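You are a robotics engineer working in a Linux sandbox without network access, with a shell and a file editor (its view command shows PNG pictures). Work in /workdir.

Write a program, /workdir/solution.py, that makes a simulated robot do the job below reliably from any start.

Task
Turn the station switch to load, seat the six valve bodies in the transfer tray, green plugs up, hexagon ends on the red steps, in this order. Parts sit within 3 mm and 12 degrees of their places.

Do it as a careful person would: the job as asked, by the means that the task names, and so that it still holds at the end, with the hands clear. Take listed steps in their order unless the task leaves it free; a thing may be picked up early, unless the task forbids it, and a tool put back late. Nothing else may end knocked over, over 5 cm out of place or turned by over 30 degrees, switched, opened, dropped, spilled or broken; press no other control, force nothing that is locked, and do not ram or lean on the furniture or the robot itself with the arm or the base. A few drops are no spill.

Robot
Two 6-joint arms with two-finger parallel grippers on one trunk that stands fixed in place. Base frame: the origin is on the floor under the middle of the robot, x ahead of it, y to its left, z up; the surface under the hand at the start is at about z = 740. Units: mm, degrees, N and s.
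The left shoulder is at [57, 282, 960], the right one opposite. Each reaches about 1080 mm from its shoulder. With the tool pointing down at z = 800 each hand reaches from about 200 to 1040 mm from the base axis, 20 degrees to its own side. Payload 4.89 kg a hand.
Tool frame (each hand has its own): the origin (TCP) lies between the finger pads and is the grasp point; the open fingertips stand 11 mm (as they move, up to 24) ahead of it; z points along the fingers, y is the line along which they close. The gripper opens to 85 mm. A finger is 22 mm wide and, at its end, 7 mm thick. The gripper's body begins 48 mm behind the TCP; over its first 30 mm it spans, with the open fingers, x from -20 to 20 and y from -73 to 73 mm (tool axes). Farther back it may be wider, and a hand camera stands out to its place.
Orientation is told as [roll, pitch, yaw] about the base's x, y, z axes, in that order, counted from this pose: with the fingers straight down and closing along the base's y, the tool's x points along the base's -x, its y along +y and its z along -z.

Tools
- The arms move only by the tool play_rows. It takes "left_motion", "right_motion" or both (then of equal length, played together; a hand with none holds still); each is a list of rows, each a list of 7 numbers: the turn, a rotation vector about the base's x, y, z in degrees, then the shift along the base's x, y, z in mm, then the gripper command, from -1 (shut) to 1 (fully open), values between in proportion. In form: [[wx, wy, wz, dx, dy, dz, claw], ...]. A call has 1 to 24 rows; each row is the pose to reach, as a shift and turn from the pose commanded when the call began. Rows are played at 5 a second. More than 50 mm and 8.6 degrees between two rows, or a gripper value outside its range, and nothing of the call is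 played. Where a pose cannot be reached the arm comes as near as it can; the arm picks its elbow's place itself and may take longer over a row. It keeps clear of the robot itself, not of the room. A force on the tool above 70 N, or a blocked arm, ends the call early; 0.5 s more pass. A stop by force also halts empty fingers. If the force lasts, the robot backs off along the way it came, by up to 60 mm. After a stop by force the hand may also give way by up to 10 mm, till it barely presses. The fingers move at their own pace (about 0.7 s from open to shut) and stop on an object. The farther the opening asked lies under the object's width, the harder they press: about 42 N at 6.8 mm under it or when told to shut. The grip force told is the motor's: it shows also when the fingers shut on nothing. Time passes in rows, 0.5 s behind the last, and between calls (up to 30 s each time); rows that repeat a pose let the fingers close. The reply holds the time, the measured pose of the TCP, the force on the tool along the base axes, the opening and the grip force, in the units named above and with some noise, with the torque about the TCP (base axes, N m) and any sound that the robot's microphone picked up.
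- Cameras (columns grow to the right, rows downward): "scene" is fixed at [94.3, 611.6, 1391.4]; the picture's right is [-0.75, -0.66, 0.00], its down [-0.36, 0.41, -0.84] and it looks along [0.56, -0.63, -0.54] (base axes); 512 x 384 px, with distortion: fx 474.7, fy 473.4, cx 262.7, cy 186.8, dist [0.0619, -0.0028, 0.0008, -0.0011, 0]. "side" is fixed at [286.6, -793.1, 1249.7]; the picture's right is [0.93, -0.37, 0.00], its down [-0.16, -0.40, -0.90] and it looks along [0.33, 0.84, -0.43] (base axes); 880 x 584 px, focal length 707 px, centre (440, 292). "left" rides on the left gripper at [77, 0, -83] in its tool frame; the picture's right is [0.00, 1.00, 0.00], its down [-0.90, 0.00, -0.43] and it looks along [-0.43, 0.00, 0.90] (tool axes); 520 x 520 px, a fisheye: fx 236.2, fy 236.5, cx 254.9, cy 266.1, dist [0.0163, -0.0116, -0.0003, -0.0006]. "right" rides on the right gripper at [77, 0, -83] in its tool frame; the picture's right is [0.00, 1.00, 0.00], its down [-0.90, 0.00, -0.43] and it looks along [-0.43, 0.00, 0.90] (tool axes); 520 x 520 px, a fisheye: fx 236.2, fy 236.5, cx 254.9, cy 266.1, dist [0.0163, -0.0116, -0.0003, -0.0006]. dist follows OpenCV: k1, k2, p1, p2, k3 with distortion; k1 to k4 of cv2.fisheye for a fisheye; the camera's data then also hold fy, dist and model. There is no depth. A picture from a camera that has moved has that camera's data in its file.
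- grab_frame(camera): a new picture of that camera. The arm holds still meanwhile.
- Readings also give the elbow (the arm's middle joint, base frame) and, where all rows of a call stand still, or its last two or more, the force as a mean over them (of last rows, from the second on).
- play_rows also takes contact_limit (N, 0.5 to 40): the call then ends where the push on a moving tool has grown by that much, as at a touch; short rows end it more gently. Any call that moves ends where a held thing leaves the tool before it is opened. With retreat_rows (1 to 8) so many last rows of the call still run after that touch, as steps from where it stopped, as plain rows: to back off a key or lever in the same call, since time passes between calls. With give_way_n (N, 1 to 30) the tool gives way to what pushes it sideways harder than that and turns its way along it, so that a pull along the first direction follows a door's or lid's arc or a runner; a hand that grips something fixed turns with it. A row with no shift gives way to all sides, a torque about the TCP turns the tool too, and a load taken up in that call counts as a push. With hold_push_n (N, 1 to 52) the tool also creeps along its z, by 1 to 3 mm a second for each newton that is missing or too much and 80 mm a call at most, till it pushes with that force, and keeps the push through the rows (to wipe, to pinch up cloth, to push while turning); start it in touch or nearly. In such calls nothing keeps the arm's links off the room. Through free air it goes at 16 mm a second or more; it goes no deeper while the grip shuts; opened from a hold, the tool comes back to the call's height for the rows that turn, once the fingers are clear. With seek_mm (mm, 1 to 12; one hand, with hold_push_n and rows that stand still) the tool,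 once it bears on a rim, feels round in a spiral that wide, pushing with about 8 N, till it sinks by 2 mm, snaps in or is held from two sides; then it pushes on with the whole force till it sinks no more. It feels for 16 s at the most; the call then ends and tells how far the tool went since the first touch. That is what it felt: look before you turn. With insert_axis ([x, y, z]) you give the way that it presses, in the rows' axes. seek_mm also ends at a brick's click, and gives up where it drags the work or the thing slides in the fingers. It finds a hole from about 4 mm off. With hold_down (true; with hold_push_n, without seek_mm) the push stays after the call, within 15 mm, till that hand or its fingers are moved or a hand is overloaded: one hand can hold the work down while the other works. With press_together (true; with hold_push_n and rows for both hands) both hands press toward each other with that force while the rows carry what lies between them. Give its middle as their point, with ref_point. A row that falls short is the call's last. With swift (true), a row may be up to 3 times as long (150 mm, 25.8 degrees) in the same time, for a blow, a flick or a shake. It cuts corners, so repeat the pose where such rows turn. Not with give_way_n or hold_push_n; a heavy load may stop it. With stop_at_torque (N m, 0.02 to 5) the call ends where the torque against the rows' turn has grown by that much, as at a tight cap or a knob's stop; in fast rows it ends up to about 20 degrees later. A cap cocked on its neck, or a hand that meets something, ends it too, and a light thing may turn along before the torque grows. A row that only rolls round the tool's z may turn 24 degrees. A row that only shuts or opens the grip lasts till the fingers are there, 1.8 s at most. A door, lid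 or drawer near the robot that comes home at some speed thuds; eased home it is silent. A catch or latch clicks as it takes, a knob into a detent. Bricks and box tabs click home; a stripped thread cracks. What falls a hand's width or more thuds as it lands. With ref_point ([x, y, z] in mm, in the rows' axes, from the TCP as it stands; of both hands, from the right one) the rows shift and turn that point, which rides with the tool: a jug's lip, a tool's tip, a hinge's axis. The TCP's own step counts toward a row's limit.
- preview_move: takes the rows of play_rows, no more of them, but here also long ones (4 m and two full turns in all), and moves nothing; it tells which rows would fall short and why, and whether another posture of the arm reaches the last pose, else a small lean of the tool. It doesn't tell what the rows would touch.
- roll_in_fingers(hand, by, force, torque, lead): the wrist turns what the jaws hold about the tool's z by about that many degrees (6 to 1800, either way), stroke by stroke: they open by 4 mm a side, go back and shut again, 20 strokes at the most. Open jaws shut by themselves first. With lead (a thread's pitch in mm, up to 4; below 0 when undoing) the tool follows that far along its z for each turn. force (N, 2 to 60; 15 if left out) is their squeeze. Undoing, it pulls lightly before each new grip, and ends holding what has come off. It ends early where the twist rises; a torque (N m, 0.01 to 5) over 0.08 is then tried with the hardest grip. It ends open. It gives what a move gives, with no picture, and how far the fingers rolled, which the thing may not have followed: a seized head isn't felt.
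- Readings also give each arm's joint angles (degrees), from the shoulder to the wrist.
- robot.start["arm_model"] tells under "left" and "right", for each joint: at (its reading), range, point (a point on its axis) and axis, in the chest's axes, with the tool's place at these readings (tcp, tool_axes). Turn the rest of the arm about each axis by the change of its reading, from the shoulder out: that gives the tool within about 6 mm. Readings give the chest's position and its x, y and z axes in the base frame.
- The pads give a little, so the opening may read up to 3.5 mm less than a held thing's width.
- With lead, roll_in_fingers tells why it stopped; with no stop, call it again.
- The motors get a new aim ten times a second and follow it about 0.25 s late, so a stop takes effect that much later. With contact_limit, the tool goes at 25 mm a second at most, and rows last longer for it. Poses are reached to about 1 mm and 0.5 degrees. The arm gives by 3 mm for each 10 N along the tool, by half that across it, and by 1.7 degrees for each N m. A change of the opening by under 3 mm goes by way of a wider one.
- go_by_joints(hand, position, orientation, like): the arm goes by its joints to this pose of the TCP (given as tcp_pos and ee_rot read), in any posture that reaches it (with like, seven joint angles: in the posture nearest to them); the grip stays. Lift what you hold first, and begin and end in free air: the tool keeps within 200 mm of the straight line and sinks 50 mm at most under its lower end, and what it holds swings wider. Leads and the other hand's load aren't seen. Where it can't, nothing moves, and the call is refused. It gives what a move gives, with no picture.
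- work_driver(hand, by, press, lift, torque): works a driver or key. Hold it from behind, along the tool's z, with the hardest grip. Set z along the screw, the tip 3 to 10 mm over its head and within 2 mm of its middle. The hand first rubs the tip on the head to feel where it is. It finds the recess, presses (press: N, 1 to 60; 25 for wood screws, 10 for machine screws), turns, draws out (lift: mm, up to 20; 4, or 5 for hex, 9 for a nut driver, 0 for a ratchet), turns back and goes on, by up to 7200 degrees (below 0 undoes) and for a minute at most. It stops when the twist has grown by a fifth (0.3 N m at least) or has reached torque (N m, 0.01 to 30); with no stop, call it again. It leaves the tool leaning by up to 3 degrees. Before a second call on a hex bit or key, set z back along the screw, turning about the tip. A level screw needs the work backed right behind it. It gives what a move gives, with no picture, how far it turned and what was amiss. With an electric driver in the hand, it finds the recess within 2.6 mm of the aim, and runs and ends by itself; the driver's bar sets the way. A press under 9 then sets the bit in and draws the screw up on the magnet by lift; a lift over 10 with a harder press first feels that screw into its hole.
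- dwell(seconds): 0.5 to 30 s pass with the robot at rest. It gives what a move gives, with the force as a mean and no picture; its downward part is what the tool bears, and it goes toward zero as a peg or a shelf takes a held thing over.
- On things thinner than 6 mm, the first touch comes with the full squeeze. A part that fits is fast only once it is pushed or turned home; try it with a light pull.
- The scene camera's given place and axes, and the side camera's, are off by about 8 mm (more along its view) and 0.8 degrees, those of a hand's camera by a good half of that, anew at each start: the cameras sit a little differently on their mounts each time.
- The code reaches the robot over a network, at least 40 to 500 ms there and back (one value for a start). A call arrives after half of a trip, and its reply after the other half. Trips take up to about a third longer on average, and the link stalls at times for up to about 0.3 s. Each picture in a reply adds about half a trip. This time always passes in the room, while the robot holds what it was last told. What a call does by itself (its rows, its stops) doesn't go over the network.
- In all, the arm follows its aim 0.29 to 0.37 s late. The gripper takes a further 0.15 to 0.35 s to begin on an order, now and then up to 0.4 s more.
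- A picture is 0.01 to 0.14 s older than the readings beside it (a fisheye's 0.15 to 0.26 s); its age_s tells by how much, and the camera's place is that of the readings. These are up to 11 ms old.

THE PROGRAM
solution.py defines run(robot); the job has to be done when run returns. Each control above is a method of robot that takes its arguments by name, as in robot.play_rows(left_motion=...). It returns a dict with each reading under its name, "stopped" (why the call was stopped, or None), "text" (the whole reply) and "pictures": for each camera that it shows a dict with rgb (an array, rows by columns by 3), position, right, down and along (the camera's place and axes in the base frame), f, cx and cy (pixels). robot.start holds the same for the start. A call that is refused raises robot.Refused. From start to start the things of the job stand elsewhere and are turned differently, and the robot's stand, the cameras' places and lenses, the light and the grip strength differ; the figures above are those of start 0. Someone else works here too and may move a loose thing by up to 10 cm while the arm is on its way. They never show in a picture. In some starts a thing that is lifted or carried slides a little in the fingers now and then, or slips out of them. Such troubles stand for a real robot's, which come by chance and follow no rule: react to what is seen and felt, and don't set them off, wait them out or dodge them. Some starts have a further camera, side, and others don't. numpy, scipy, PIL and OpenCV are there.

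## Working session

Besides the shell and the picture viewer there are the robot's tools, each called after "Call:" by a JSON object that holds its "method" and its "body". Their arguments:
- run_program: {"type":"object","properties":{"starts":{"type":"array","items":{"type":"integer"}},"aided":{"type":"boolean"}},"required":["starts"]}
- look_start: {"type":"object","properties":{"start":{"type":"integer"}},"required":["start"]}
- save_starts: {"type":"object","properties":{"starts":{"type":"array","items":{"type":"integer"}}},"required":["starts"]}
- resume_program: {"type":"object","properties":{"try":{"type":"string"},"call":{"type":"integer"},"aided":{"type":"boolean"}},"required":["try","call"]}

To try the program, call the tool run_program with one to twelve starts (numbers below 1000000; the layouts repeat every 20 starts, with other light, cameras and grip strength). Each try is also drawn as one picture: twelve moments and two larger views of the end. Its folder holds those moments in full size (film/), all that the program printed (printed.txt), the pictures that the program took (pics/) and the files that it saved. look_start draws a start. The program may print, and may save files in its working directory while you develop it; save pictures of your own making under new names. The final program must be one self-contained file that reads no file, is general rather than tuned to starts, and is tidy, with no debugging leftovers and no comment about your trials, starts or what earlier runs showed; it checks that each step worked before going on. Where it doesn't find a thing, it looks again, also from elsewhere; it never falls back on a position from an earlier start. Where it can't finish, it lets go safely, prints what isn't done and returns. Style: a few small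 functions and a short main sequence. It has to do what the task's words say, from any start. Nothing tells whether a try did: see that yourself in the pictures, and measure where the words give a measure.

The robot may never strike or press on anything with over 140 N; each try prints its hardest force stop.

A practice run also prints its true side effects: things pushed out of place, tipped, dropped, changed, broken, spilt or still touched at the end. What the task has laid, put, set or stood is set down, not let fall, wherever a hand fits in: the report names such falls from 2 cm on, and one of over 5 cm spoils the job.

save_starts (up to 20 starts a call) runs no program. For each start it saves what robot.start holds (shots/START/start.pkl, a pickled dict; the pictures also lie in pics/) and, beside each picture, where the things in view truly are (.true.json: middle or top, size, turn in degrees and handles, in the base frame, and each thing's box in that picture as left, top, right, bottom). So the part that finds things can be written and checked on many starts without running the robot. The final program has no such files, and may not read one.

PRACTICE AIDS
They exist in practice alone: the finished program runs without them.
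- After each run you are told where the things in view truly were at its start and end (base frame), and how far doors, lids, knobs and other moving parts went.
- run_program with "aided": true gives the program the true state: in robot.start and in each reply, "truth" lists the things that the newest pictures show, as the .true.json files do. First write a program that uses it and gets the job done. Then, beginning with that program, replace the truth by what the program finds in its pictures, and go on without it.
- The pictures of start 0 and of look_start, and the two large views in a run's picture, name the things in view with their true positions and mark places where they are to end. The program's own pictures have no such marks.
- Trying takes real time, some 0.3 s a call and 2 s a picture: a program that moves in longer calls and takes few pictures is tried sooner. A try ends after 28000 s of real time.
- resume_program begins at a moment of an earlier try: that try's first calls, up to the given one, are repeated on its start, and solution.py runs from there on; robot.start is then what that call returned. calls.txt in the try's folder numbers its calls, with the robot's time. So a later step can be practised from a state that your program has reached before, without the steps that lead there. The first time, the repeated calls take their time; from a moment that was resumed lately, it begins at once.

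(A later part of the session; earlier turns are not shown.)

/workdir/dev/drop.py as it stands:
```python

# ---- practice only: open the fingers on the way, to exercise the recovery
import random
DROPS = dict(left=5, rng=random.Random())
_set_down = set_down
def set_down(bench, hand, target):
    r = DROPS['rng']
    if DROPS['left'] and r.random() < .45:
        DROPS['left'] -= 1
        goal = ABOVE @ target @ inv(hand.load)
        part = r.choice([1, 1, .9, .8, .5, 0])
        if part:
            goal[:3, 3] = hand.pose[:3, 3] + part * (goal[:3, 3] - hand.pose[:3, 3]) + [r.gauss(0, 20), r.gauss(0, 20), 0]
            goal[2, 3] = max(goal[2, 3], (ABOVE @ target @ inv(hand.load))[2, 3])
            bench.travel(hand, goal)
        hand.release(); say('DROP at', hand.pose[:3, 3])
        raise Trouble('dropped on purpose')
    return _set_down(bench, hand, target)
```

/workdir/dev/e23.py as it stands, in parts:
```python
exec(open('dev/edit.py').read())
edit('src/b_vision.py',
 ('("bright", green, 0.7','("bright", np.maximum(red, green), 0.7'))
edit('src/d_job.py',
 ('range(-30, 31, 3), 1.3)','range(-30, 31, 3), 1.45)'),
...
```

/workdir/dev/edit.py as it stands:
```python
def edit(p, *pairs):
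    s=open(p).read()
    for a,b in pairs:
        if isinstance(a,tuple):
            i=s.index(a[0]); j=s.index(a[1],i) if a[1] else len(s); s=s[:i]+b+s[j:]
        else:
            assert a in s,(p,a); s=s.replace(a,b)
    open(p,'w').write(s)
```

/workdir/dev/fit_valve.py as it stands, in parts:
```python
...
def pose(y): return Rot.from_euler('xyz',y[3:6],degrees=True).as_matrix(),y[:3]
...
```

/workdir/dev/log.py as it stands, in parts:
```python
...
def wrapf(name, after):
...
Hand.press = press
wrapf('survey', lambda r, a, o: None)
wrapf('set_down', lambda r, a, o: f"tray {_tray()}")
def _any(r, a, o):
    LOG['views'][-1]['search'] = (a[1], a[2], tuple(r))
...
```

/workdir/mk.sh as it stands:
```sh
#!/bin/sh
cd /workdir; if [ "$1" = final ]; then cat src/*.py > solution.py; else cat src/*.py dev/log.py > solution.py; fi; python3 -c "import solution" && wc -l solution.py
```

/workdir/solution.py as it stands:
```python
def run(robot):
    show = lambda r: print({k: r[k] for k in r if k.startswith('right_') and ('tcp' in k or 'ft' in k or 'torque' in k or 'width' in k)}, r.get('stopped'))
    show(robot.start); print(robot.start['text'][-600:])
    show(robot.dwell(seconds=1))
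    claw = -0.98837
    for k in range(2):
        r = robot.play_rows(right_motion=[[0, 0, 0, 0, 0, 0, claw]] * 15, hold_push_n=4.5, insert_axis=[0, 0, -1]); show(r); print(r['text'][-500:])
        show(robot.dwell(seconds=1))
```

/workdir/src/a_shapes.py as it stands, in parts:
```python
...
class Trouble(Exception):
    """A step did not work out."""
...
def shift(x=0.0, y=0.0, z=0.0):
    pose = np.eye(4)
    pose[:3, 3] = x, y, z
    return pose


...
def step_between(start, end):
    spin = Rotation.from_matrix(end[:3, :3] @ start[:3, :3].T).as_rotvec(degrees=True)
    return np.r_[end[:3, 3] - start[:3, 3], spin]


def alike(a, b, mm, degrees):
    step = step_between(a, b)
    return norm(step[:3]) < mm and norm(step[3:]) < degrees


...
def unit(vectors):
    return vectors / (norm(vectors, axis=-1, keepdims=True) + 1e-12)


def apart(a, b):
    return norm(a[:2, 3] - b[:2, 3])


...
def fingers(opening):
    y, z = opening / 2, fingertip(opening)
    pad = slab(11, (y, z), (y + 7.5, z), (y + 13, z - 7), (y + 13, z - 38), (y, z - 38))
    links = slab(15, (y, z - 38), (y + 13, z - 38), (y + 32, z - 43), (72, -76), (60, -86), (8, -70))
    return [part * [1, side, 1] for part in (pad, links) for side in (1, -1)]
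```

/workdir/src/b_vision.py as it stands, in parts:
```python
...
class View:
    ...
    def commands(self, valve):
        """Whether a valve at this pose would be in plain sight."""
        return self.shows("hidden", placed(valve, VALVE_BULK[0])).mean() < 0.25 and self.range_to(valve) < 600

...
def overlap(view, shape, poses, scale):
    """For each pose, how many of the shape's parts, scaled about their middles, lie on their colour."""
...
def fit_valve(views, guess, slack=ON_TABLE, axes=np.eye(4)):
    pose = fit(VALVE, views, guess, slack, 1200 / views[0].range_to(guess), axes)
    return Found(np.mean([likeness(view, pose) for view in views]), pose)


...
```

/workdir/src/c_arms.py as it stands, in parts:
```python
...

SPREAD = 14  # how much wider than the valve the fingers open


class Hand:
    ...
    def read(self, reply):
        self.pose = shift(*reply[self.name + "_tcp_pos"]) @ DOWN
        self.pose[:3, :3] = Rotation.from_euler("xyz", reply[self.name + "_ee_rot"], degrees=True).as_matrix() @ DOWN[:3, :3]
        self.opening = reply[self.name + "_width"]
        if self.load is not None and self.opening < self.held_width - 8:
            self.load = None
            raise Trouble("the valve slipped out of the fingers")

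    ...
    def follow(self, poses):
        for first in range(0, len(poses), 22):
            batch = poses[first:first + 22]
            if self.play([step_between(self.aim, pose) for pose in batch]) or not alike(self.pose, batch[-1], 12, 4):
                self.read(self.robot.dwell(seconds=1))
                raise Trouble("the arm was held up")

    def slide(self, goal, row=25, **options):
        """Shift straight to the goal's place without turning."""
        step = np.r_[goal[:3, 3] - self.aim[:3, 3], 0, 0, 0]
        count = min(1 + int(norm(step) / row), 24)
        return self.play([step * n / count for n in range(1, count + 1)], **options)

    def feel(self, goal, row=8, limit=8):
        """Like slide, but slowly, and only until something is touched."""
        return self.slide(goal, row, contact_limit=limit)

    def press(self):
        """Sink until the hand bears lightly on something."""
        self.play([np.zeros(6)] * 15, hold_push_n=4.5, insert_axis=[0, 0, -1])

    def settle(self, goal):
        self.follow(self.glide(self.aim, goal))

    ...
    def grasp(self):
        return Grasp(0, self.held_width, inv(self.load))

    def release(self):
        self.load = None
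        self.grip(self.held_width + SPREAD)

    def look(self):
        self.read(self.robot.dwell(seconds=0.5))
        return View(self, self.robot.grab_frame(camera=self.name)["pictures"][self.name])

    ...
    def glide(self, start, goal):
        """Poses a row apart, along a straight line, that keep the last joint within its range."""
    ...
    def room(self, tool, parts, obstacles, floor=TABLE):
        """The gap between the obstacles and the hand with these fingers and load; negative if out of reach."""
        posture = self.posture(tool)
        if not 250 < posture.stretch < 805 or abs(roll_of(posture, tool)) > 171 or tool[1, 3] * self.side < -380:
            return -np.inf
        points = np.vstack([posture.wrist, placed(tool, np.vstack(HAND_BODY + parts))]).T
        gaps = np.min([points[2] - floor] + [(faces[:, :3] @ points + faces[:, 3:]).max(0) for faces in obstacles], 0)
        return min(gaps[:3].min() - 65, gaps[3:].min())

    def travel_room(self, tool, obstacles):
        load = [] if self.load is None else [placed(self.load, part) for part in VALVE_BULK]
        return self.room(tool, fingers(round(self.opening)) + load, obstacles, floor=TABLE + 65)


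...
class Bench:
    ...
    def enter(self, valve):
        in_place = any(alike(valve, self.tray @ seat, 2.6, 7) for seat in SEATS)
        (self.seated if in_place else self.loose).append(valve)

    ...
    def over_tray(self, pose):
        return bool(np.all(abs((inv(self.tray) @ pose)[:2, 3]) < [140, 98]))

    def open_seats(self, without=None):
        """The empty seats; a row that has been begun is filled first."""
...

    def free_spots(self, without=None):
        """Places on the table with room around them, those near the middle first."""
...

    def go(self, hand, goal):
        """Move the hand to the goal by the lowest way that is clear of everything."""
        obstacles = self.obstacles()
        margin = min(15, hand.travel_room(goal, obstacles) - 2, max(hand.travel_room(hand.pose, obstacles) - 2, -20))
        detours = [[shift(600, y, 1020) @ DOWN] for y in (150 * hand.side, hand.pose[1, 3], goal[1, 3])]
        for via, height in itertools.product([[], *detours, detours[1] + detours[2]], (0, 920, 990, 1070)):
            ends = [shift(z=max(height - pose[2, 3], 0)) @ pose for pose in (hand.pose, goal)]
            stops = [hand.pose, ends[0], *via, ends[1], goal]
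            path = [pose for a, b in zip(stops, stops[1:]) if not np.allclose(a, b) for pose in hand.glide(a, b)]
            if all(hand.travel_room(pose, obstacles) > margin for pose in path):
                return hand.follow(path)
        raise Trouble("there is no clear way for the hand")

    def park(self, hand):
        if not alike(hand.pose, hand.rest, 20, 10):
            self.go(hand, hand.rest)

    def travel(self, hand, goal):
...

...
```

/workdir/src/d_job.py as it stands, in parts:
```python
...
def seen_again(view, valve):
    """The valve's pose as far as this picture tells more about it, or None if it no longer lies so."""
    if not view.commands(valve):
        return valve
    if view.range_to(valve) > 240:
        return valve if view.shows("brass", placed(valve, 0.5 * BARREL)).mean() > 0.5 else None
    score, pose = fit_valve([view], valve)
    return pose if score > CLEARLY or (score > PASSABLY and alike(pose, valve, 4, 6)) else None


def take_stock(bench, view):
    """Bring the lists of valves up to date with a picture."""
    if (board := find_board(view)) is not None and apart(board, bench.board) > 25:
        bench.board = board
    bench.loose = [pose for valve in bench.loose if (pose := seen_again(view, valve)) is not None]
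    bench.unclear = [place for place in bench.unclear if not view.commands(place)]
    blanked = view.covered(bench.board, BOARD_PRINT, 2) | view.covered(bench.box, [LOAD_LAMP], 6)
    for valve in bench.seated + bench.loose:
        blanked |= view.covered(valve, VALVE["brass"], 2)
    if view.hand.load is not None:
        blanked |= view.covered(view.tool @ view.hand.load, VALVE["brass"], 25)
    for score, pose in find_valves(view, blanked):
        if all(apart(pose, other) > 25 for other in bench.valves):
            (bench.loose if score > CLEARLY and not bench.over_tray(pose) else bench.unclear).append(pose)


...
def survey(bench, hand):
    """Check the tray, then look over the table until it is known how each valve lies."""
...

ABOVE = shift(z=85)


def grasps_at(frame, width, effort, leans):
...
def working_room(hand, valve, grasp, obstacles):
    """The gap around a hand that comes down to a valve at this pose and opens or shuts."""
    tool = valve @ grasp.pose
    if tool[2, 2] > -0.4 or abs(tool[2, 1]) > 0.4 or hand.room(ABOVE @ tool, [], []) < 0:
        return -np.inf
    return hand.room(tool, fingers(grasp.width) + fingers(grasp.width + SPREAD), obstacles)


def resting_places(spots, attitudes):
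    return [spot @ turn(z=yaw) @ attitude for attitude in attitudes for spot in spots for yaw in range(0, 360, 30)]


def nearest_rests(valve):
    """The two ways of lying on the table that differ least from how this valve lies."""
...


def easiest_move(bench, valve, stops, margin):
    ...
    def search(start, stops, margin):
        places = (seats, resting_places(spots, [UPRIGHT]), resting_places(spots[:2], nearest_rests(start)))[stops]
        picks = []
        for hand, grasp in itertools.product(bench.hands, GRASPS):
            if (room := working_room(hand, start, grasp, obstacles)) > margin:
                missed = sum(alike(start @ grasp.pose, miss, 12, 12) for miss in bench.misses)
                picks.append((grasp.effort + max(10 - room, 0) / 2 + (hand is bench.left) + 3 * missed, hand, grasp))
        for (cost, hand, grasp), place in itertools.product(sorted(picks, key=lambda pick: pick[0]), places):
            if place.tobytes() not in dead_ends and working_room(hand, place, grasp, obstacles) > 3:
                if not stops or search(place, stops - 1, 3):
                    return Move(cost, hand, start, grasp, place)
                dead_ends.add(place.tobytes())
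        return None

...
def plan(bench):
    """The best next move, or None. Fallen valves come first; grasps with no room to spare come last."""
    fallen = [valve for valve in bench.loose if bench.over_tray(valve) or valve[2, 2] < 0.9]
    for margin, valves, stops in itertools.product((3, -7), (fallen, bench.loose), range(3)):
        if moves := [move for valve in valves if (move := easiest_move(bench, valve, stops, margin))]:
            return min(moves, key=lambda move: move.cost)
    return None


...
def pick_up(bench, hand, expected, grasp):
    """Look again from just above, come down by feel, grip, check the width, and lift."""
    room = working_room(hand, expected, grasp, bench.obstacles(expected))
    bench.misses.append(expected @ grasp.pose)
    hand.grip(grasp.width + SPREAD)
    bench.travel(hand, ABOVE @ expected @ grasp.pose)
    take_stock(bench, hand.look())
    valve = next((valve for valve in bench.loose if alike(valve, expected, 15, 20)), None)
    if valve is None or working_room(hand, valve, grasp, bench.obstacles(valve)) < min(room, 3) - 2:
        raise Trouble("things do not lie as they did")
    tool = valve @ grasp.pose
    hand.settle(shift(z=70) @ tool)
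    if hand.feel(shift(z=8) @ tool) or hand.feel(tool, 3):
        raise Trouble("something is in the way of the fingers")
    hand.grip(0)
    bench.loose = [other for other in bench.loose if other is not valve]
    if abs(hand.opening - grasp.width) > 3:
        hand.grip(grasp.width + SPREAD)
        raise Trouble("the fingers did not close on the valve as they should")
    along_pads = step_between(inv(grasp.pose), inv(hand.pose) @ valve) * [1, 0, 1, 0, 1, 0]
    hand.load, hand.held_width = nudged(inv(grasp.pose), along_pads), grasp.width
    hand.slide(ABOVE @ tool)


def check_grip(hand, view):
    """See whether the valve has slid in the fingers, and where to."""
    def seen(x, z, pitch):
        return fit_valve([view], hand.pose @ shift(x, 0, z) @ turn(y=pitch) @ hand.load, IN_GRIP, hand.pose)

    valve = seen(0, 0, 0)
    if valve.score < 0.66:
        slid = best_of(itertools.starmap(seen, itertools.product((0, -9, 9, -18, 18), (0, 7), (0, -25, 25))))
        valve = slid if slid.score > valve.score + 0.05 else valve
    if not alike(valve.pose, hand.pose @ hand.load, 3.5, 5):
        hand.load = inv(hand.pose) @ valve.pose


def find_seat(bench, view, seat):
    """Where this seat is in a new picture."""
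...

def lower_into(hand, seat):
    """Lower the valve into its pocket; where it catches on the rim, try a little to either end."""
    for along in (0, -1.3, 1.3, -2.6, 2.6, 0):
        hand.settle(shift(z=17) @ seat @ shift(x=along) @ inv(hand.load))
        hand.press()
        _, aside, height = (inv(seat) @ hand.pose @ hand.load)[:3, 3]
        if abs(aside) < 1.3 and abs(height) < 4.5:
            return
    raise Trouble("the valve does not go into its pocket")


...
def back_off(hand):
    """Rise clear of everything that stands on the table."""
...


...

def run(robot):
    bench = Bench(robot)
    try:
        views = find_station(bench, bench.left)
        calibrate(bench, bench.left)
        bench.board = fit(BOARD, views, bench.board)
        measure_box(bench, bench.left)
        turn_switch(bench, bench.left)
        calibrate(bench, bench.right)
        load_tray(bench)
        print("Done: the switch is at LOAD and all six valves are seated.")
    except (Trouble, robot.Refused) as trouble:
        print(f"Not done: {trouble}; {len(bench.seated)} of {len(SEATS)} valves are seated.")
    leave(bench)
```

View /workdir/m.png

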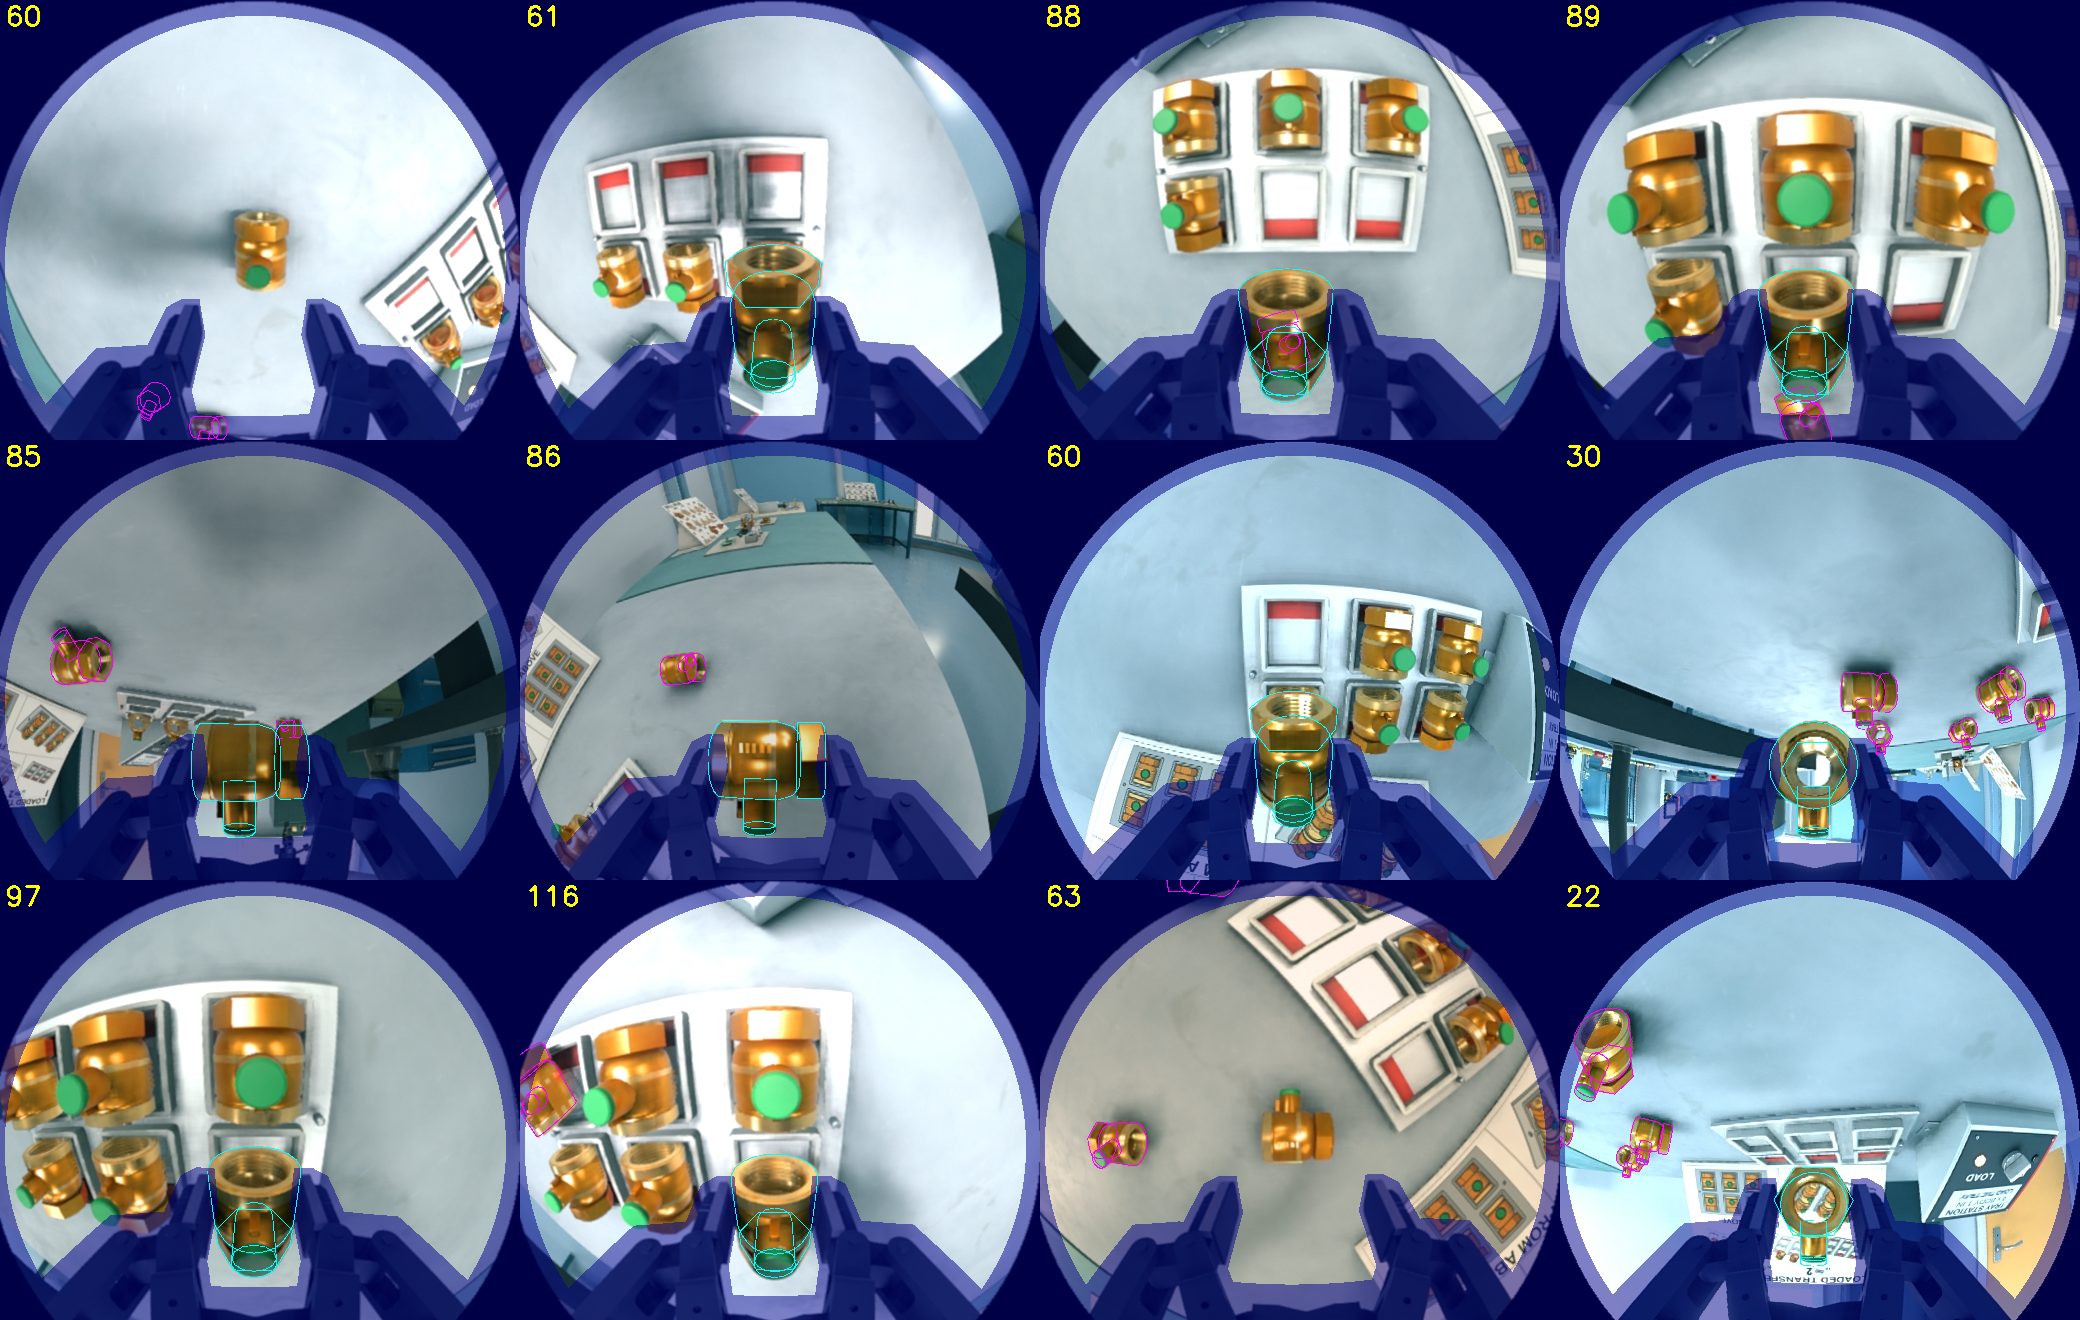

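```bash
cd /workdir && cat > dev/e24.py <<'E'
exec(open('dev/edit.py').read())
edit('src/c_arms.py',
 ('gaps[:3].min() - 65','gaps[:3].min() - WRIST_RADIUS'),
 ('''SPREAD = 14  # how much wider than the valve the fingers open
''','''SPREAD = 14  # how much wider than the valve the fingers open
WRIST_RADIUS = 90
'''),
 (('''        """Move the hand to the goal by the lowest way''','''    def park'''),
'''        """Move the hand to the goal by the lowest way that is clear of everything; only its ends may be tight."""
        def clear(pose):
            margins = [room - 2 + 0.1 * norm(pose[:3, 3] - end[:3, 3]) for end, room in tight]
            return hand.travel_room(pose, obstacles) > min(15, *margins)

        obstacles = self.obstacles()
        tight = [(end, max(hand.travel_room(end, obstacles), least)) for end, least in ((hand.pose, -20), (goal, 2))]
        detours = [[shift(600, y, 1020) @ DOWN] for y in (150 * hand.side, hand.pose[1, 3], goal[1, 3])]
        for via, height in itertools.product([[], *detours, detours[1] + detours[2]], (0, 920, 990, 1070)):
            ends = [shift(z=max(height - pose[2, 3], 0)) @ pose for pose in (hand.pose, goal)]
            stops = [hand.pose, ends[0], *via, ends[1], goal]
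            path = [pose for a, b in zip(stops, stops[1:]) if not np.allclose(a, b) for pose in hand.glide(a, b)]
            if all(map(clear, path)):
                return hand.follow(path)
        raise Trouble("there is no clear way for the hand")

'''))
edit('src/d_job.py',
 ('''    score, pose = fit_valve([view], valve)
    return pose if''','''    score, pose = fit_valve([view], valve)
    if pose[2, 2] > 0.9 and overlap(view, {"green": [PLUG], "hidden": [PLUG]}, pose[None], 0.6)[0] < 0.3:
        return None
    return pose if'''),
 ('''    """Bring the lists of valves up to date with a picture."""
''','''    """Bring the lists of valves up to date with a picture; an unclear valve stays so until it is inspected."""
'''),
 ('''    bench.unclear = [place for place in bench.unclear if not view.commands(place)]
''','''    doubted, bench.unclear = bench.unclear, [place for place in bench.unclear if not view.commands(place)]
'''),
 ('''            (bench.loose if score > CLEARLY and not bench.over_tray(pose) else bench.unclear).append(pose)
''','''            plain = score > CLEARLY and not bench.over_tray(pose) and all(apart(pose, place) > 35 for place in doubted)
            (bench.loose if plain else bench.unclear).append(pose)
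'''),
 ('''    if not alike(valve.pose, hand.pose @ hand.load, 3.5, 5):
''','''    if valve.score > 0.64 and not alike(valve.pose, hand.pose @ hand.load, 3.5, 5):
'''),
 (('def lower_into','def run(robot)'),
'''def tool_at(bench, hand, target):
    """The tool's pose that puts the held valve at the target."""
    if working_room(hand, target, hand.grasp, bench.obstacles()) < 0:
        raise Trouble("the valve cannot be put where it was meant to go")
    return target @ inv(hand.load)


def lower_onto(bench, hand, target):
    """Lower the valve until it rests at the target; where it stops short, try a little to either end."""
    for along in (0, -1.3, 1.3, -2.6, 2.6):
        check_grip(hand, hand.look())
        hand.settle(shift(z=17) @ tool_at(bench, hand, target @ shift(x=along)))
        hand.press()
        miss = step_between(target, hand.pose @ hand.load)
        if abs(miss[:2] @ target[:2, 1]) < 1.3 and abs(miss[2]) < 4.5:
            return
    raise Trouble("the valve does not come to rest at its place")


def set_down(bench, hand, target):
    """Carry the valve to a seat or a place on the table, lower it until it rests there, and let go."""
    over = ABOVE @ tool_at(bench, hand, target)
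    before = shift(*(-45 * unit(over[:3, 0] * [1, 1, 0]))) @ over
    bench.travel(hand, before if hand.travel_room(before, bench.obstacles()) > 10 else over)
    view = hand.look()
    check_grip(hand, view)
    if bench.over_tray(target):
        target = find_seat(bench, view, target)
    else:
        take_stock(bench, view)
    tool = tool_at(bench, hand, target)
    hand.settle(ABOVE @ tool)
    if hand.feel(shift(z=22) @ tool):
        raise Trouble("something is in the way of the valve")
    lower_onto(bench, hand, target)
    bench.enter(target)
    hand.release()
    hand.slide(ABOVE @ hand.pose)


def deliver(bench, hand, target):
    """Set the held valve down; where that fails, try any open seat, and after that a free place on the table."""
    for attempt in range(3):
        try:
            return set_down(bench, hand, target)
        except Trouble as trouble:
            if hand.load is None:
                raise
            print("Trying again:", trouble)
            hand.back_off()
        obstacles = bench.obstacles()
        places = bench.open_seats() if attempt == 0 else []
        places += resting_places(bench.free_spots(), [UPRIGHT] + nearest_rests(hand.pose @ hand.load))
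        target = next((place for place in places if working_room(hand, place, hand.grasp, obstacles) > 1), target)
    raise Trouble("the valve could not be set down as planned")


def put_aside(bench, hand):
    """Lower the valve, however it is held, onto a free place on the table, to be looked at anew."""
    for over in resting_places(bench.free_spots(), [shift(z=150) @ DOWN]):
        if hand.travel_room(over, bench.obstacles()) > 10:
            bench.travel(hand, over)
            hand.feel(shift(z=-135) @ over)
            hand.release()
            bench.unclear.append(shift(*over[:2, 3], TABLE) @ UPRIGHT)
            return hand.back_off()
    raise Trouble("there is no free place for the valve")


def free_hands(bench):
    for hand in bench.hands:
        hand.back_off()
        if hand.load is not None:
            put_aside(bench, hand)


def load_tray(bench):
    """Move one valve after another until a look at the tray shows all of them seated."""
    hand, fruitless = bench.right, 0
    for _ in range(50):
        try:
            free_hands(bench)
            survey(bench, hand)
            if len(bench.seated) == len(SEATS):
                return
            if move := plan(bench):
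                hand = move.hand
                pick_up(bench, hand, move.valve, move.grasp)
                deliver(bench, hand, move.target)
            else:
                bench.loose, fruitless = [], fruitless + 1
        except Trouble as trouble:
            print("Looking again:", trouble)
        if fruitless == 3:
            raise Trouble("the other valves were not found or cannot be gripped")
    raise Trouble("too many attempts failed")


def leave(bench):
    """Put down whatever is held, and move both hands out of the way."""
    for step in (free_hands, lambda bench: bench.park(bench.right), lambda bench: bench.park(bench.left)):
        with contextlib.suppress(Trouble, bench.right.robot.Refused):
            step(bench)


'''))
edit('src/c_arms.py',
 ('''    def settle(self, goal):''','''    def back_off(self):
        """Rise clear of everything that stands on the table."""
        if (missing := TABLE + 115 - self.pose[2, 3]) > 5:
            self.slide(shift(z=missing) @ self.pose)

    def settle(self, goal):'''))
E
python3 dev/e24.py; ./mk.sh; (time python3 dev/t4.py) 2>&1 | cut -c1-150
```

```text
1199 solution.py
0  . . . . . . 4s
1  . . . . . . 3s
2  . . |l42/0 r14 S . . |r17/35 r44 S 4s
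3  . . . . . . 4s
4  . . . . . . 4s
5  . . . . . |r42/14 r11 S 5s
6  . . . . . |r42/14 r13 S 4s
7  . . . . . . 4s
8  . . . . . |r42/28 r13 S 4s
9  . . . . . . 4s
10  . . . . . |r42/14 r13 S 3s
11  . . . . . . 5s
12  . . . . . . 5s
13  . . |l42/0 r14 S . |l42/0 r14 S |r17/35 r34 S 5s
14  . . |l42/0 r14 S . . . 4s
15  . . . . |r42/0 r8 S |r42/14 r10 S 4s
16  . . . . . |r42/14 r13 S 4s
17  . . . . . . 5s
18  . . . . . |r42/14 r13 S 4s
19  . . |r17/35 r33 S . . |r17/35 r44 S 4s

real	1m31.151s
user	1m32.652s
sys	0m2.307s
```

```bash
cd /workdir && time python3 dev/t11.py 320; ./mk.sh
```

```text
free 80 bad 1 moves 1.82 max s 3
   179 (983,382,761 y46 t60 board[-14. 404.] box[189.  97.] tray[-301. -276.])  TROUBLE no plan 1s
touch 80 bad 6 moves 2.02 max s 4
   100 (982,232,761 y-176 t0 board[153. 237.] box[ 338. -103.] tray[274. 304.])  |l54/50 r8 T TROUBLE there is no clear way for the hand 3s
   103 (937,183,761 y52 t112 board[-35. 181.] box[ 143. -102.] tray[258. 104.])  |l43/46 r-6 T TROUBLE there is no clear way for the hand 3s
   111 (948,-216,761 y-150 t112 board[ 118. -244.] box[ 304. -551.] tray[ 255. -338.])  |r42/46 r6 T TROUBLE there is no clear way for the hand 2s
   270 (904,359,761 y-101 t0 board[-90. 478.] box[110. 124.] tray[  -1. -395.])  |l42/14 r9 S TROUBLE there is no clear way for the hand 1s
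   271 (874,-222,761 y146 t112 board[  44. -250.] box[ 230. -557.] tray[ 181. -339.])  TROUBLE no plan 1s
   277 (942,-251,761 y155 t112 board[ 108. -252.] box[ 298. -586.] tray[369. 159.])  TROUBLE no plan 1s
pair 80 bad 3 moves 3.95 max s 7
   124 (887,390,761 y-91 t112 board[-29. 449.] box[143. 155.] tray[ 111. -410.]) (878,339,767 y-86 t90 board[-40. 399.] box[134. 104.] tray[  91. -362.])  |l43/8 r10 T |r54/62 r8 T |l43/0 r3 T TROUBLE there is no clear way for the hand 5s
   287 (844,397,761 y38 t0 board[-26. 432.] box[150. 112.] tray[222. 445.]) (838,448,761 y11 t112 board[-32. 483.] box[144. 163.] tray[208. 495.])  |l54/62 r8 T |r42/0 r14 S |l42/14 r4 S TROUBLE there is no clear way for the hand 3s
   292 (949,-325,761 y174 t60 board[  90. -262.] box[ 255. -560.] tray[-338.  320.]) (899,-361,761 y21 t0 board[  38. -295.] box[ 205. -596.] tray[-293.  362.])  |r42/14 r9 S |r54/52 r8 T TROUBLE there is no clear way for the hand 2s
tray 80 bad 0 moves 1.59 max s 3
1199 solution.py
real	5m33.512s
user	10m31.978s
sys	0m3.292s
```

```bash
cd /workdir && cat dev/t12.py; cat > dev/e25.py <<'E'
exec(open('dev/edit.py').read())
edit('src/c_arms.py',
 ('gaps[:3].min() - WRIST_RADIUS','(gaps[:3] - WRIST_RADII).min()'),
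 ('WRIST_RADIUS = 90','WRIST_RADII = (60, 65, 90)  # around the three wrist joints, from the hand inwards'))
edit('src/d_job.py',
 (('''    if tool[2, 2] > -0.4''','def resting_places'),
'''    if tool[2, 2] > -0.4 or abs(tool[2, 1]) > 0.4:
        return -np.inf
    parts = fingers(grasp.width) + fingers(grasp.width + SPREAD)
    room = hand.room(tool, parts, obstacles)
    return room if room < TIGHT or hand.room(ABOVE @ tool, parts, obstacles) > 8 else -np.inf


'''),
 ('''ABOVE = shift(z=85)
''','''ABOVE = shift(z=85)
ROOMY, TIGHT = 3, -7  # the least room around a grasp: as a rule, and where nothing else is left
'''),
 ('(3, -7), (fallen','(ROOMY, TIGHT), (fallen'),
 ('''obstacles) > 3:
                if not stops or search(place, stops - 1, 3):''','''obstacles) > ROOMY:
                if not stops or search(place, stops - 1, ROOMY):'''),
 ('min(room, 3) - 2','min(room, ROOMY) - 2'))
E
python3 dev/e25.py; python3 dev/t12.py 100 103 111 270 124 287 292 179 271 277
```

```text
import sys; sys.argv.append('x'); src=open('dev/t11.py').read(); exec(src[:src.index("if __name__=='__main__':\n    with")])
_sim=simulate
def simulate(b,look):
    r=_sim(b,look)
    if 'TROUBLE' in r:
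        for v in b.loose:
            ob=b.obstacles(without=v)
            R=sorted(((working_room(h,v,g,ob),i,h) for h in b.hands for i,g in enumerate(GRASPS)),key=lambda x:-x[0])[:3]
            for room,i,h in R:
                g=GRASPS[i]; each=[working_room(h,v,g,[o]) for o in ob]
                r+=f"\n      {h.name} w{g.width} tilt{np.degrees(np.arccos(-(v@g.pose)[2,2])):.0f} room {room:.1f} floor {working_room(h,v,g,[]):.1f} by {np.argmin(each)}"
    return r
for k in map(int,sys.argv[1:-2]): print(*case(k)[1:],flush=True)
100 (982,232,761 y-176 t0 board[153. 237.] box[ 338. -103.] tray[274. 304.])  |l54/50 r8 T TROUBLE there is no clear way for the hand 2s
      left w54 tilt50 room 8.1 floor 8.1 by 0
      left w54 tilt50 room 8.1 floor 8.1 by 0
      left w54 tilt62 room 8.0 floor 8.0 by 0
103 (937,183,761 y52 t112 board[-35. 181.] box[ 143. -102.] tray[258. 104.])  TROUBLE no plan 1s
      left w43 tilt26 room -14.3 floor 8.8 by 2
      left w43 tilt26 room -14.3 floor 8.8 by 2
      left w42 tilt8 room -22.9 floor 10.1 by 2
111 (948,-216,761 y-150 t112 board[ 118. -244.] box[ 304. -551.] tray[ 255. -338.])  |r42/46 r6 T TROUBLE there is no clear way for the hand 2s
270 (904,359,761 y-101 t0 board[-90. 478.] box[110. 124.] tray[  -1. -395.])  |l42/14 r9 S TROUBLE there is no clear way for the hand 1s
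124 (887,390,761 y-91 t112 board[-29. 449.] box[143. 155.] tray[ 111. -410.]) (878,339,767 y-86 t90 board[-40. 399.] box[134. 104.] tray[  91. -362.])  |l43/8 r10 T |r54/62 r8 T |l43/0 r3 T TROUBLE there is no clear way for the hand 4s
      right w17 tilt0 room 44.5 floor 44.5 by 0
      right w17 tilt0 room 44.5 floor 44.5 by 0
      right w17 tilt0 room 44.5 floor 44.5 by 0
287 (844,397,761 y38 t0 board[-26. 432.] box[150. 112.] tray[222. 445.]) (838,448,761 y11 t112 board[-32. 483.] box[144. 163.] tray[208. 495.])  |l54/62 r8 T |r42/0 r14 S |l42/14 r13 S TROUBLE there is no clear way for the hand 2s
292 (949,-325,761 y174 t60 board[  90. -262.] box[ 255. -560.] tray[-338.  320.]) (899,-361,761 y21 t0 board[  38. -295.] box[ 205. -596.] tray[-293.  362.])  |r42/0 r10 S |r54/52 r8 T TROUBLE there is no clear way for the hand 2s
179 (983,382,761 y46 t60 board[-14. 404.] box[189.  97.] tray[-301. -276.])  TROUBLE no plan 0s
      left w54 tilt52 room -9.7 floor 8.0 by 2
      left w54 tilt52 room -9.7 floor 6.1 by 2
      left w54 tilt30 room -10.4 floor 9.4 by 2
271 (874,-222,761 y146 t112 board[  44. -250.] box[ 230. -557.] tray[ 181. -339.])  TROUBLE no plan 1s
      right w54 tilt0 room -8.3 floor 14.0 by 4
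      right w43 tilt8 room -9.3 floor 10.0 by 4
      right w43 tilt8 room -9.3 floor 10.0 by 4
277 (942,-251,761 y155 t112 board[ 108. -252.] box[ 298. -586.] tray[369. 159.])  TROUBLE no plan 1s
      right w43 tilt8 room -12.2 floor 10.0 by 4
      right w43 tilt8 room -12.2 floor 10.0 by 4
      right w54 tiltnan room -20.0 floor 14.0 by 4/workdir/dev/t12.py:11: RuntimeWarning: invalid value encountered in arccos
  r+=f"\n      {h.name} w{g.width} tilt{np.degrees(np.arccos(-(v@g.pose)[2,2])):.0f} room {room:.1f} floor {working_room(h,v,g,[]):.1f} by {np.argmin(each)}"
```

```bash
cd /workdir && cat > dev/e26.py <<'E'
exec(open('dev/edit.py').read())
edit('src/c_arms.py',
 (('''        """Move the hand to the goal by the lowest way''','''        detours = '''),
'''        """Move the hand to the goal by the lowest way that is clear of everything."""
        obstacles = self.obstacles()
        margin = np.clip(min(hand.travel_room(end, obstacles) for end in (hand.pose, goal)) - 2, 0, 15)
'''),
 ('all(map(clear, path))','all(hand.travel_room(pose, obstacles) > margin for pose in path)'))
E
python3 dev/e26.py; python3 dev/t12.py 100 111 270 124 287 292 | grep -v "^   "
```

```text
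100 (982,232,761 y-176 t0 board[153. 237.] box[ 338. -103.] tray[274. 304.])  |l54/50 r8 T TROUBLE there is no clear way for the hand 2s
111 (948,-216,761 y-150 t112 board[ 118. -244.] box[ 304. -551.] tray[ 255. -338.])  |r42/46 r6 T |r54/62 r8 T |r42/0 r14 S 2s
270 (904,359,761 y-101 t0 board[-90. 478.] box[110. 124.] tray[  -1. -395.])  |l42/14 r9 S 0s
124 (887,390,761 y-91 t112 board[-29. 449.] box[143. 155.] tray[ 111. -410.]) (878,339,767 y-86 t90 board[-40. 399.] box[134. 104.] tray[  91. -362.])  |l43/8 r10 T |r54/62 r8 T |l43/0 r3 T |r42/62 r5 S |r42/0 r14 S 4s
287 (844,397,761 y38 t0 board[-26. 432.] box[150. 112.] tray[222. 445.]) (838,448,761 y11 t112 board[-32. 483.] box[144. 163.] tray[208. 495.])  |l54/62 r8 T |r42/0 r14 S |l42/14 r13 S 2s
292 (949,-325,761 y174 t60 board[  90. -262.] box[ 255. -560.] tray[-338.  320.]) (899,-361,761 y21 t0 board[  38. -295.] box[ 205. -596.] tray[-293.  362.])  |r42/0 r10 S |r54/52 r8 T |r17/60 r23 S 2s
```

```bash
cd /workdir && sed -i "s/            bench.travel(hand, goal)/            with contextlib.suppress(Trouble): bench.travel(hand, goal)\n            if hand.load is None: raise Trouble('slipped out')/" dev/drop.py && python3 - <<'E'
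exec(open('dev/edit.py').read())
edit('dev/log.py',("wrapf('survey', lambda r, a, o: None)\n","wrapf('survey', lambda r, a, o: None)\nwrapf('put_aside', lambda r, a, o: 'ASIDE')\n"))
E
./mk.sh && cat dev/drop.py >> solution.py && python3 -c "import solution"
```

```text
1199 solution.py
```

Call:
{"method": "run_program", "body": {"starts": [7,33,14,15,16,17], "aided": true}}

```text
start 7: the program ran to its end; ended at 1201 s after 598 calls; force stops 0; side effects: none; picture: runs/022_start7/film.png
truly, at the start (base frame, mm): station switch middle [688.0, 285.0, 806.0], turned to -40.0 degrees (shut -40.0, open 40.0); transfer tray middle [548.0, -3.0, 751.0], turned -10.0 degrees; plugged valve body middle [824.0, -441.0, 769.0], turned 129.0 degrees; plugged valve body middle [530.0, -161.0, 769.0], turned -129.0 degrees; plugged valve body middle [599.0, -268.0, 769.0], turned 4.0 degrees; plugged valve body middle [889.0, -345.0, 769.0], turned 175.0 degrees; plugged valve body middle [797.0, -107.0, 769.0], turned 132.0 degrees; plugged valve body middle [801.0, -253.0, 769.0], turned 107.0 degrees
truly, at the end (base frame, mm): station switch middle [688.0, 285.0, 806.0], turned to 40.0 degrees (shut -40.0, open 40.0); transfer tray middle [548.0, -3.0, 751.0], turned -10.0 degrees; plugged valve body middle [542.0, -39.0, 779.0], turned 80.0 degrees; plugged valve body middle [556.0, 33.0, 779.0], turned -97.0 degrees; plugged valve body middle [478.0, 47.0, 779.0], turned -100.0 degrees; plugged valve body middle [468.0, -26.0, 779.0], turned 80.0 degrees; plugged valve body middle [617.0, -53.0, 779.0], turned 80.0 degrees; plugged valve body middle [628.0, 21.0, 779.0], turned -100.0 degrees
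truly, parts that move: station switch turns from -40 (shut) to 40 (open) degrees: -40 at the start, -40 to 40 on the way, 40 at the end
Looking again: something is in the way of the fingers
Looking again: dropped on purpose
Looking again: dropped on purpose
Looking again: dropped on purpose
Looking again: dropped on purpose
Looking again: dropped on purpose
Done: the switch is at LOAD and all six valves are seated.

start 33: the program ran to its end; ended at 1706 s after 809 calls; force stops 0; side effects: none; picture: runs/022_start33/film.png
truly, at the start (base frame, mm): station switch middle [738.0, 385.0, 806.0], turned to -40.0 degrees (shut -40.0, open 40.0); transfer tray middle [801.0, 68.0, 751.0], turned -86.0 degrees; plugged valve body middle [867.0, -260.0, 769.0], turned 71.0 degrees; plugged valve body middle [790.0, -217.0, 769.0], turned -119.0 degrees; plugged valve body middle [641.0, -279.0, 769.0], turned -32.0 degrees; plugged valve body middle [654.0, 10.0, 769.0], turned 98.0 degrees; plugged valve body middle [855.0, -120.0, 769.0], turned 33.0 degrees; plugged valve body middle [703.0, -191.0, 769.0], turned -135.0 degrees
truly, at the end (base frame, mm): station switch middle [738.0, 385.0, 806.0], turned to 40.0 degrees (shut -40.0, open 40.0); transfer tray middle [801.0, 68.0, 751.0], turned -86.0 degrees; plugged valve body middle [764.0, 65.0, 779.0], turned 3.0 degrees; plugged valve body middle [759.0, 142.0, 779.0], turned 4.0 degrees; plugged valve body middle [770.0, -11.0, 779.0], turned 3.0 degrees; plugged valve body middle [838.0, 69.0, 779.0], turned -177.0 degrees; plugged valve body middle [842.0, -6.0, 779.0], turned -176.0 degrees; plugged valve body middle [833.0, 146.0, 779.0], turned -176.0 degrees
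truly, parts that move: station switch turns from -40 (shut) to 40 (open) degrees: -40 at the start, -40 to 40 on the way, 40 at the end
Looking again: dropped on purpose
Looking again: the valve slipped out of the fingers
Looking again: the valve slipped out of the fingers
Trying again: the valve cannot be put where it was meant to go
Looking again: something is in the way of the fingers
Looking again: things do not lie as they did
Looking again: the valve slipped out of the fingers
Looking again: dropped on purpose
Trying again: something is in the way of the valve
Looking again: the valve slipped out of the fingers
Looking again: the valve slipped out of the fingers
Looking again: dropped on purpose
Done: the switch is at LOAD and all six valves are seated.

start 14: the program ran to its end; ended at 699 s after 338 calls; force stops 0; side effects: none; picture: runs/022_start14/film.png
truly, at the start (base frame, mm): station switch middle [738.0, 385.0, 806.0], turned to -40.0 degrees (shut -40.0, open 40.0); transfer tray middle [735.0, 97.0, 751.0], turned 162.0 degrees; plugged valve body middle [766.0, -87.0, 769.0], turned 46.0 degrees; plugged valve body middle [880.0, -158.0, 769.0], turned 51.0 degrees; plugged valve body middle [771.0, -387.0, 769.0], turned 31.0 degrees; plugged valve body middle [773.0, -183.0, 769.0], turned -29.0 degrees; plugged valve body middle [605.0, -207.0, 769.0], turned -24.0 degrees; plugged valve body middle [557.0, -127.0, 769.0], turned 94.0 degrees
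truly, at the end (base frame, mm): station switch middle [738.0, 385.0, 806.0], turned to 40.0 degrees (shut -40.0, open 40.0); transfer tray middle [735.0, 97.0, 751.0], turned 162.0 degrees; plugged valve body middle [818.0, 107.0, 779.0], turned -108.0 degrees; plugged valve body middle [746.0, 131.0, 779.0], turned -108.0 degrees; plugged valve body middle [674.0, 155.0, 779.0], turned -108.0 degrees; plugged valve body middle [795.0, 38.0, 779.0], turned 72.0 degrees; plugged valve body middle [651.0, 86.0, 779.0], turned 72.0 degrees; plugged valve body middle [723.0, 62.0, 779.0], turned 72.0 degrees
truly, parts that move: station switch turns from -40 (shut) to 40 (open) degrees: -40 at the start, -40 to 40 on the way, 40 at the end
Looking again: dropped on purpose
Looking again: dropped on purpose
Looking again: dropped on purpose
Looking again: dropped on purpose
Looking again: dropped on purpose
Done: the switch is at LOAD and all six valves are seated.

start 15: the program ran to its end; ended at 352 s after 152 calls; force stops 0; side effects: none; picture: runs/022_start15/film.png
truly, at the start (base frame, mm): station switch middle [638.0, 335.0, 806.0], turned to -40.0 degrees (shut -40.0, open 40.0); transfer tray middle [628.0, 94.0, 751.0], turned -171.0 degrees; plugged valve body middle [476.0, -106.0, 769.0], turned -7.0 degrees; plugged valve body middle [793.0, -213.0, 769.0], turned 93.0 degrees; plugged valve body middle [562.0, -187.0, 769.0], turned -134.0 degrees; plugged valve body middle [740.0, -371.0, 769.0], turned 53.0 degrees; plugged valve body middle [692.0, -136.0, 769.0], turned 141.0 degrees; plugged valve body middle [791.0, -126.0, 769.0], turned 82.0 degrees
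truly, at the end (base frame, mm): station switch middle [638.0, 335.0, 806.0], turned to 40.0 degrees (shut -40.0, open 40.0); transfer tray middle [628.0, 94.0, 751.0], turned -171.0 degrees; plugged valve body middle [476.0, -106.0, 769.0], turned -7.0 degrees; plugged valve body middle [793.0, -213.0, 769.0], turned 93.0 degrees; plugged valve body middle [562.0, -187.0, 769.0], turned -134.0 degrees; plugged valve body middle [740.0, -371.0, 769.0], turned 53.0 degrees; plugged valve body middle [320.0, 25.0, 758.0], turned -132.0 degrees; plugged valve body middle [791.0, -126.0, 769.0], turned 82.0 degrees
truly, parts that move: station switch turns from -40 (shut) to 40 (open) degrees: -40 at the start, -40 to 40 on the way, 40 at the end
Looking again: dropped on purpose
Looking again: dropped on purpose
Looking again: the arm was held up
Not done: row 1 steps farther than a row can; nothing moved; 0 of 6 valves are seated.

start 16: the program ran to its end; ended at 1611 s after 729 calls; force stops 0; side effects: none; picture: runs/022_start16/film.png
truly, at the start (base frame, mm): station switch middle [788.0, 285.0, 806.0], turned to -40.0 degrees (shut -40.0, open 40.0); transfer tray middle [718.0, -6.0, 751.0], turned 93.0 degrees; plugged valve body middle [556.0, -130.0, 769.0], turned -168.0 degrees; plugged valve body middle [850.0, -343.0, 769.0], turned -36.0 degrees; plugged valve body middle [556.0, -271.0, 769.0], turned -94.0 degrees; plugged valve body middle [638.0, -225.0, 769.0], turned 30.0 degrees; plugged valve body middle [723.0, -497.0, 769.0], turned -36.0 degrees; plugged valve body middle [925.0, -131.0, 769.0], turned -152.0 degrees
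truly, at the end (base frame, mm): station switch middle [788.0, 285.0, 806.0], turned to 40.0 degrees (shut -40.0, open 40.0); transfer tray middle [718.0, -6.0, 751.0], turned 93.0 degrees; plugged valve body middle [751.0, 72.0, 779.0], turned -177.0 degrees; plugged valve body middle [681.0, -9.0, 779.0], turned 3.0 degrees; plugged valve body middle [678.0, 67.0, 779.0], turned 3.0 degrees; plugged valve body middle [759.0, -80.0, 779.0], turned -177.0 degrees; plugged valve body middle [756.0, -5.0, 779.0], turned -177.0 degrees; plugged valve body middle [685.0, -85.0, 779.0], turned 2.0 degrees
truly, parts that move: station switch turns from -40 (shut) to 40 (open) degrees: -40 at the start, -40 to 40 on the way, 40 at the end
Looking again: things do not lie as they did
Looking again: dropped on purpose
Looking again: dropped on purpose
Looking again: dropped on purpose
Looking again: dropped on purpose
Looking again: dropped on purpose
Looking again: the fingers did not close on the valve as they should
Looking again: something is in the way of the fingers
Looking again: something is in the way of the fingers
Looking again: something is in the way of the fingers
Looking again: things do not lie as they did
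Looking again: something is in the way of the fingers
Looking again: something is in the way of the fingers
Looking again: the valve slipped out of the fingers
Looking again: something is in the way of the fingers
Looking again: something is in the way of the fingers
Looking again: things do not lie as they did
Done: the switch is at LOAD and all six valves are seated.

start 17: the program ran to its end; ended at 1474 s after 652 calls; force stops 0; side effects: none; picture: runs/022_start17/film.png
truly, at the start (base frame, mm): station switch middle [638.0, 335.0, 806.0], turned to -40.0 degrees (shut -40.0, open 40.0); transfer tray middle [722.0, 85.0, 751.0], turned -80.0 degrees; plugged valve body middle [660.0, -135.0, 769.0], turned -125.0 degrees; plugged valve body middle [501.0, -67.0, 769.0], turned 148.0 degrees; plugged valve body middle [783.0, -291.0, 769.0], turned 170.0 degrees; plugged valve body middle [458.0, -274.0, 769.0], turned 84.0 degrees; plugged valve body middle [622.0, -355.0, 769.0], turned 56.0 degrees; plugged valve body middle [759.0, -118.0, 769.0], turned -99.0 degrees
truly, at the end (base frame, mm): station switch middle [638.0, 335.0, 806.0], turned to 40.0 degrees (shut -40.0, open 40.0); transfer tray middle [722.0, 85.0, 751.0], turned -80.0 degrees; plugged valve body middle [673.0, 154.0, 779.0], turned 11.0 degrees; plugged valve body middle [758.0, 91.0, 779.0], turned -170.0 degrees; plugged valve body middle [699.0, 4.0, 779.0], turned 11.0 degrees; plugged valve body middle [686.0, 79.0, 779.0], turned 10.0 degrees; plugged valve body middle [744.0, 167.0, 779.0], turned -170.0 degrees; plugged valve body middle [771.0, 16.0, 779.0], turned -170.0 degrees
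truly, parts that move: station switch turns from -40 (shut) to 40 (open) degrees: -40 at the start, -40 to 40 on the way, 40 at the end
Looking again: dropped on purpose
Looking again: dropped on purpose
Looking again: dropped on purpose
Looking again: dropped on purpose
Looking again: things do not lie as they did
Looking again: slipped out
Trying again: the valve cannot be put where it was meant to go
Looking again: things do not lie as they did
Looking again: the valve slipped out of the fingers
Looking again: the fingers did not close on the valve as they should
Looking again: the valve slipped out of the fingers
Looking again: the valve slipped out of the fingers
Looking again: the valve slipped out of the fingers
Done: the switch is at LOAD and all six valves are seated.
```

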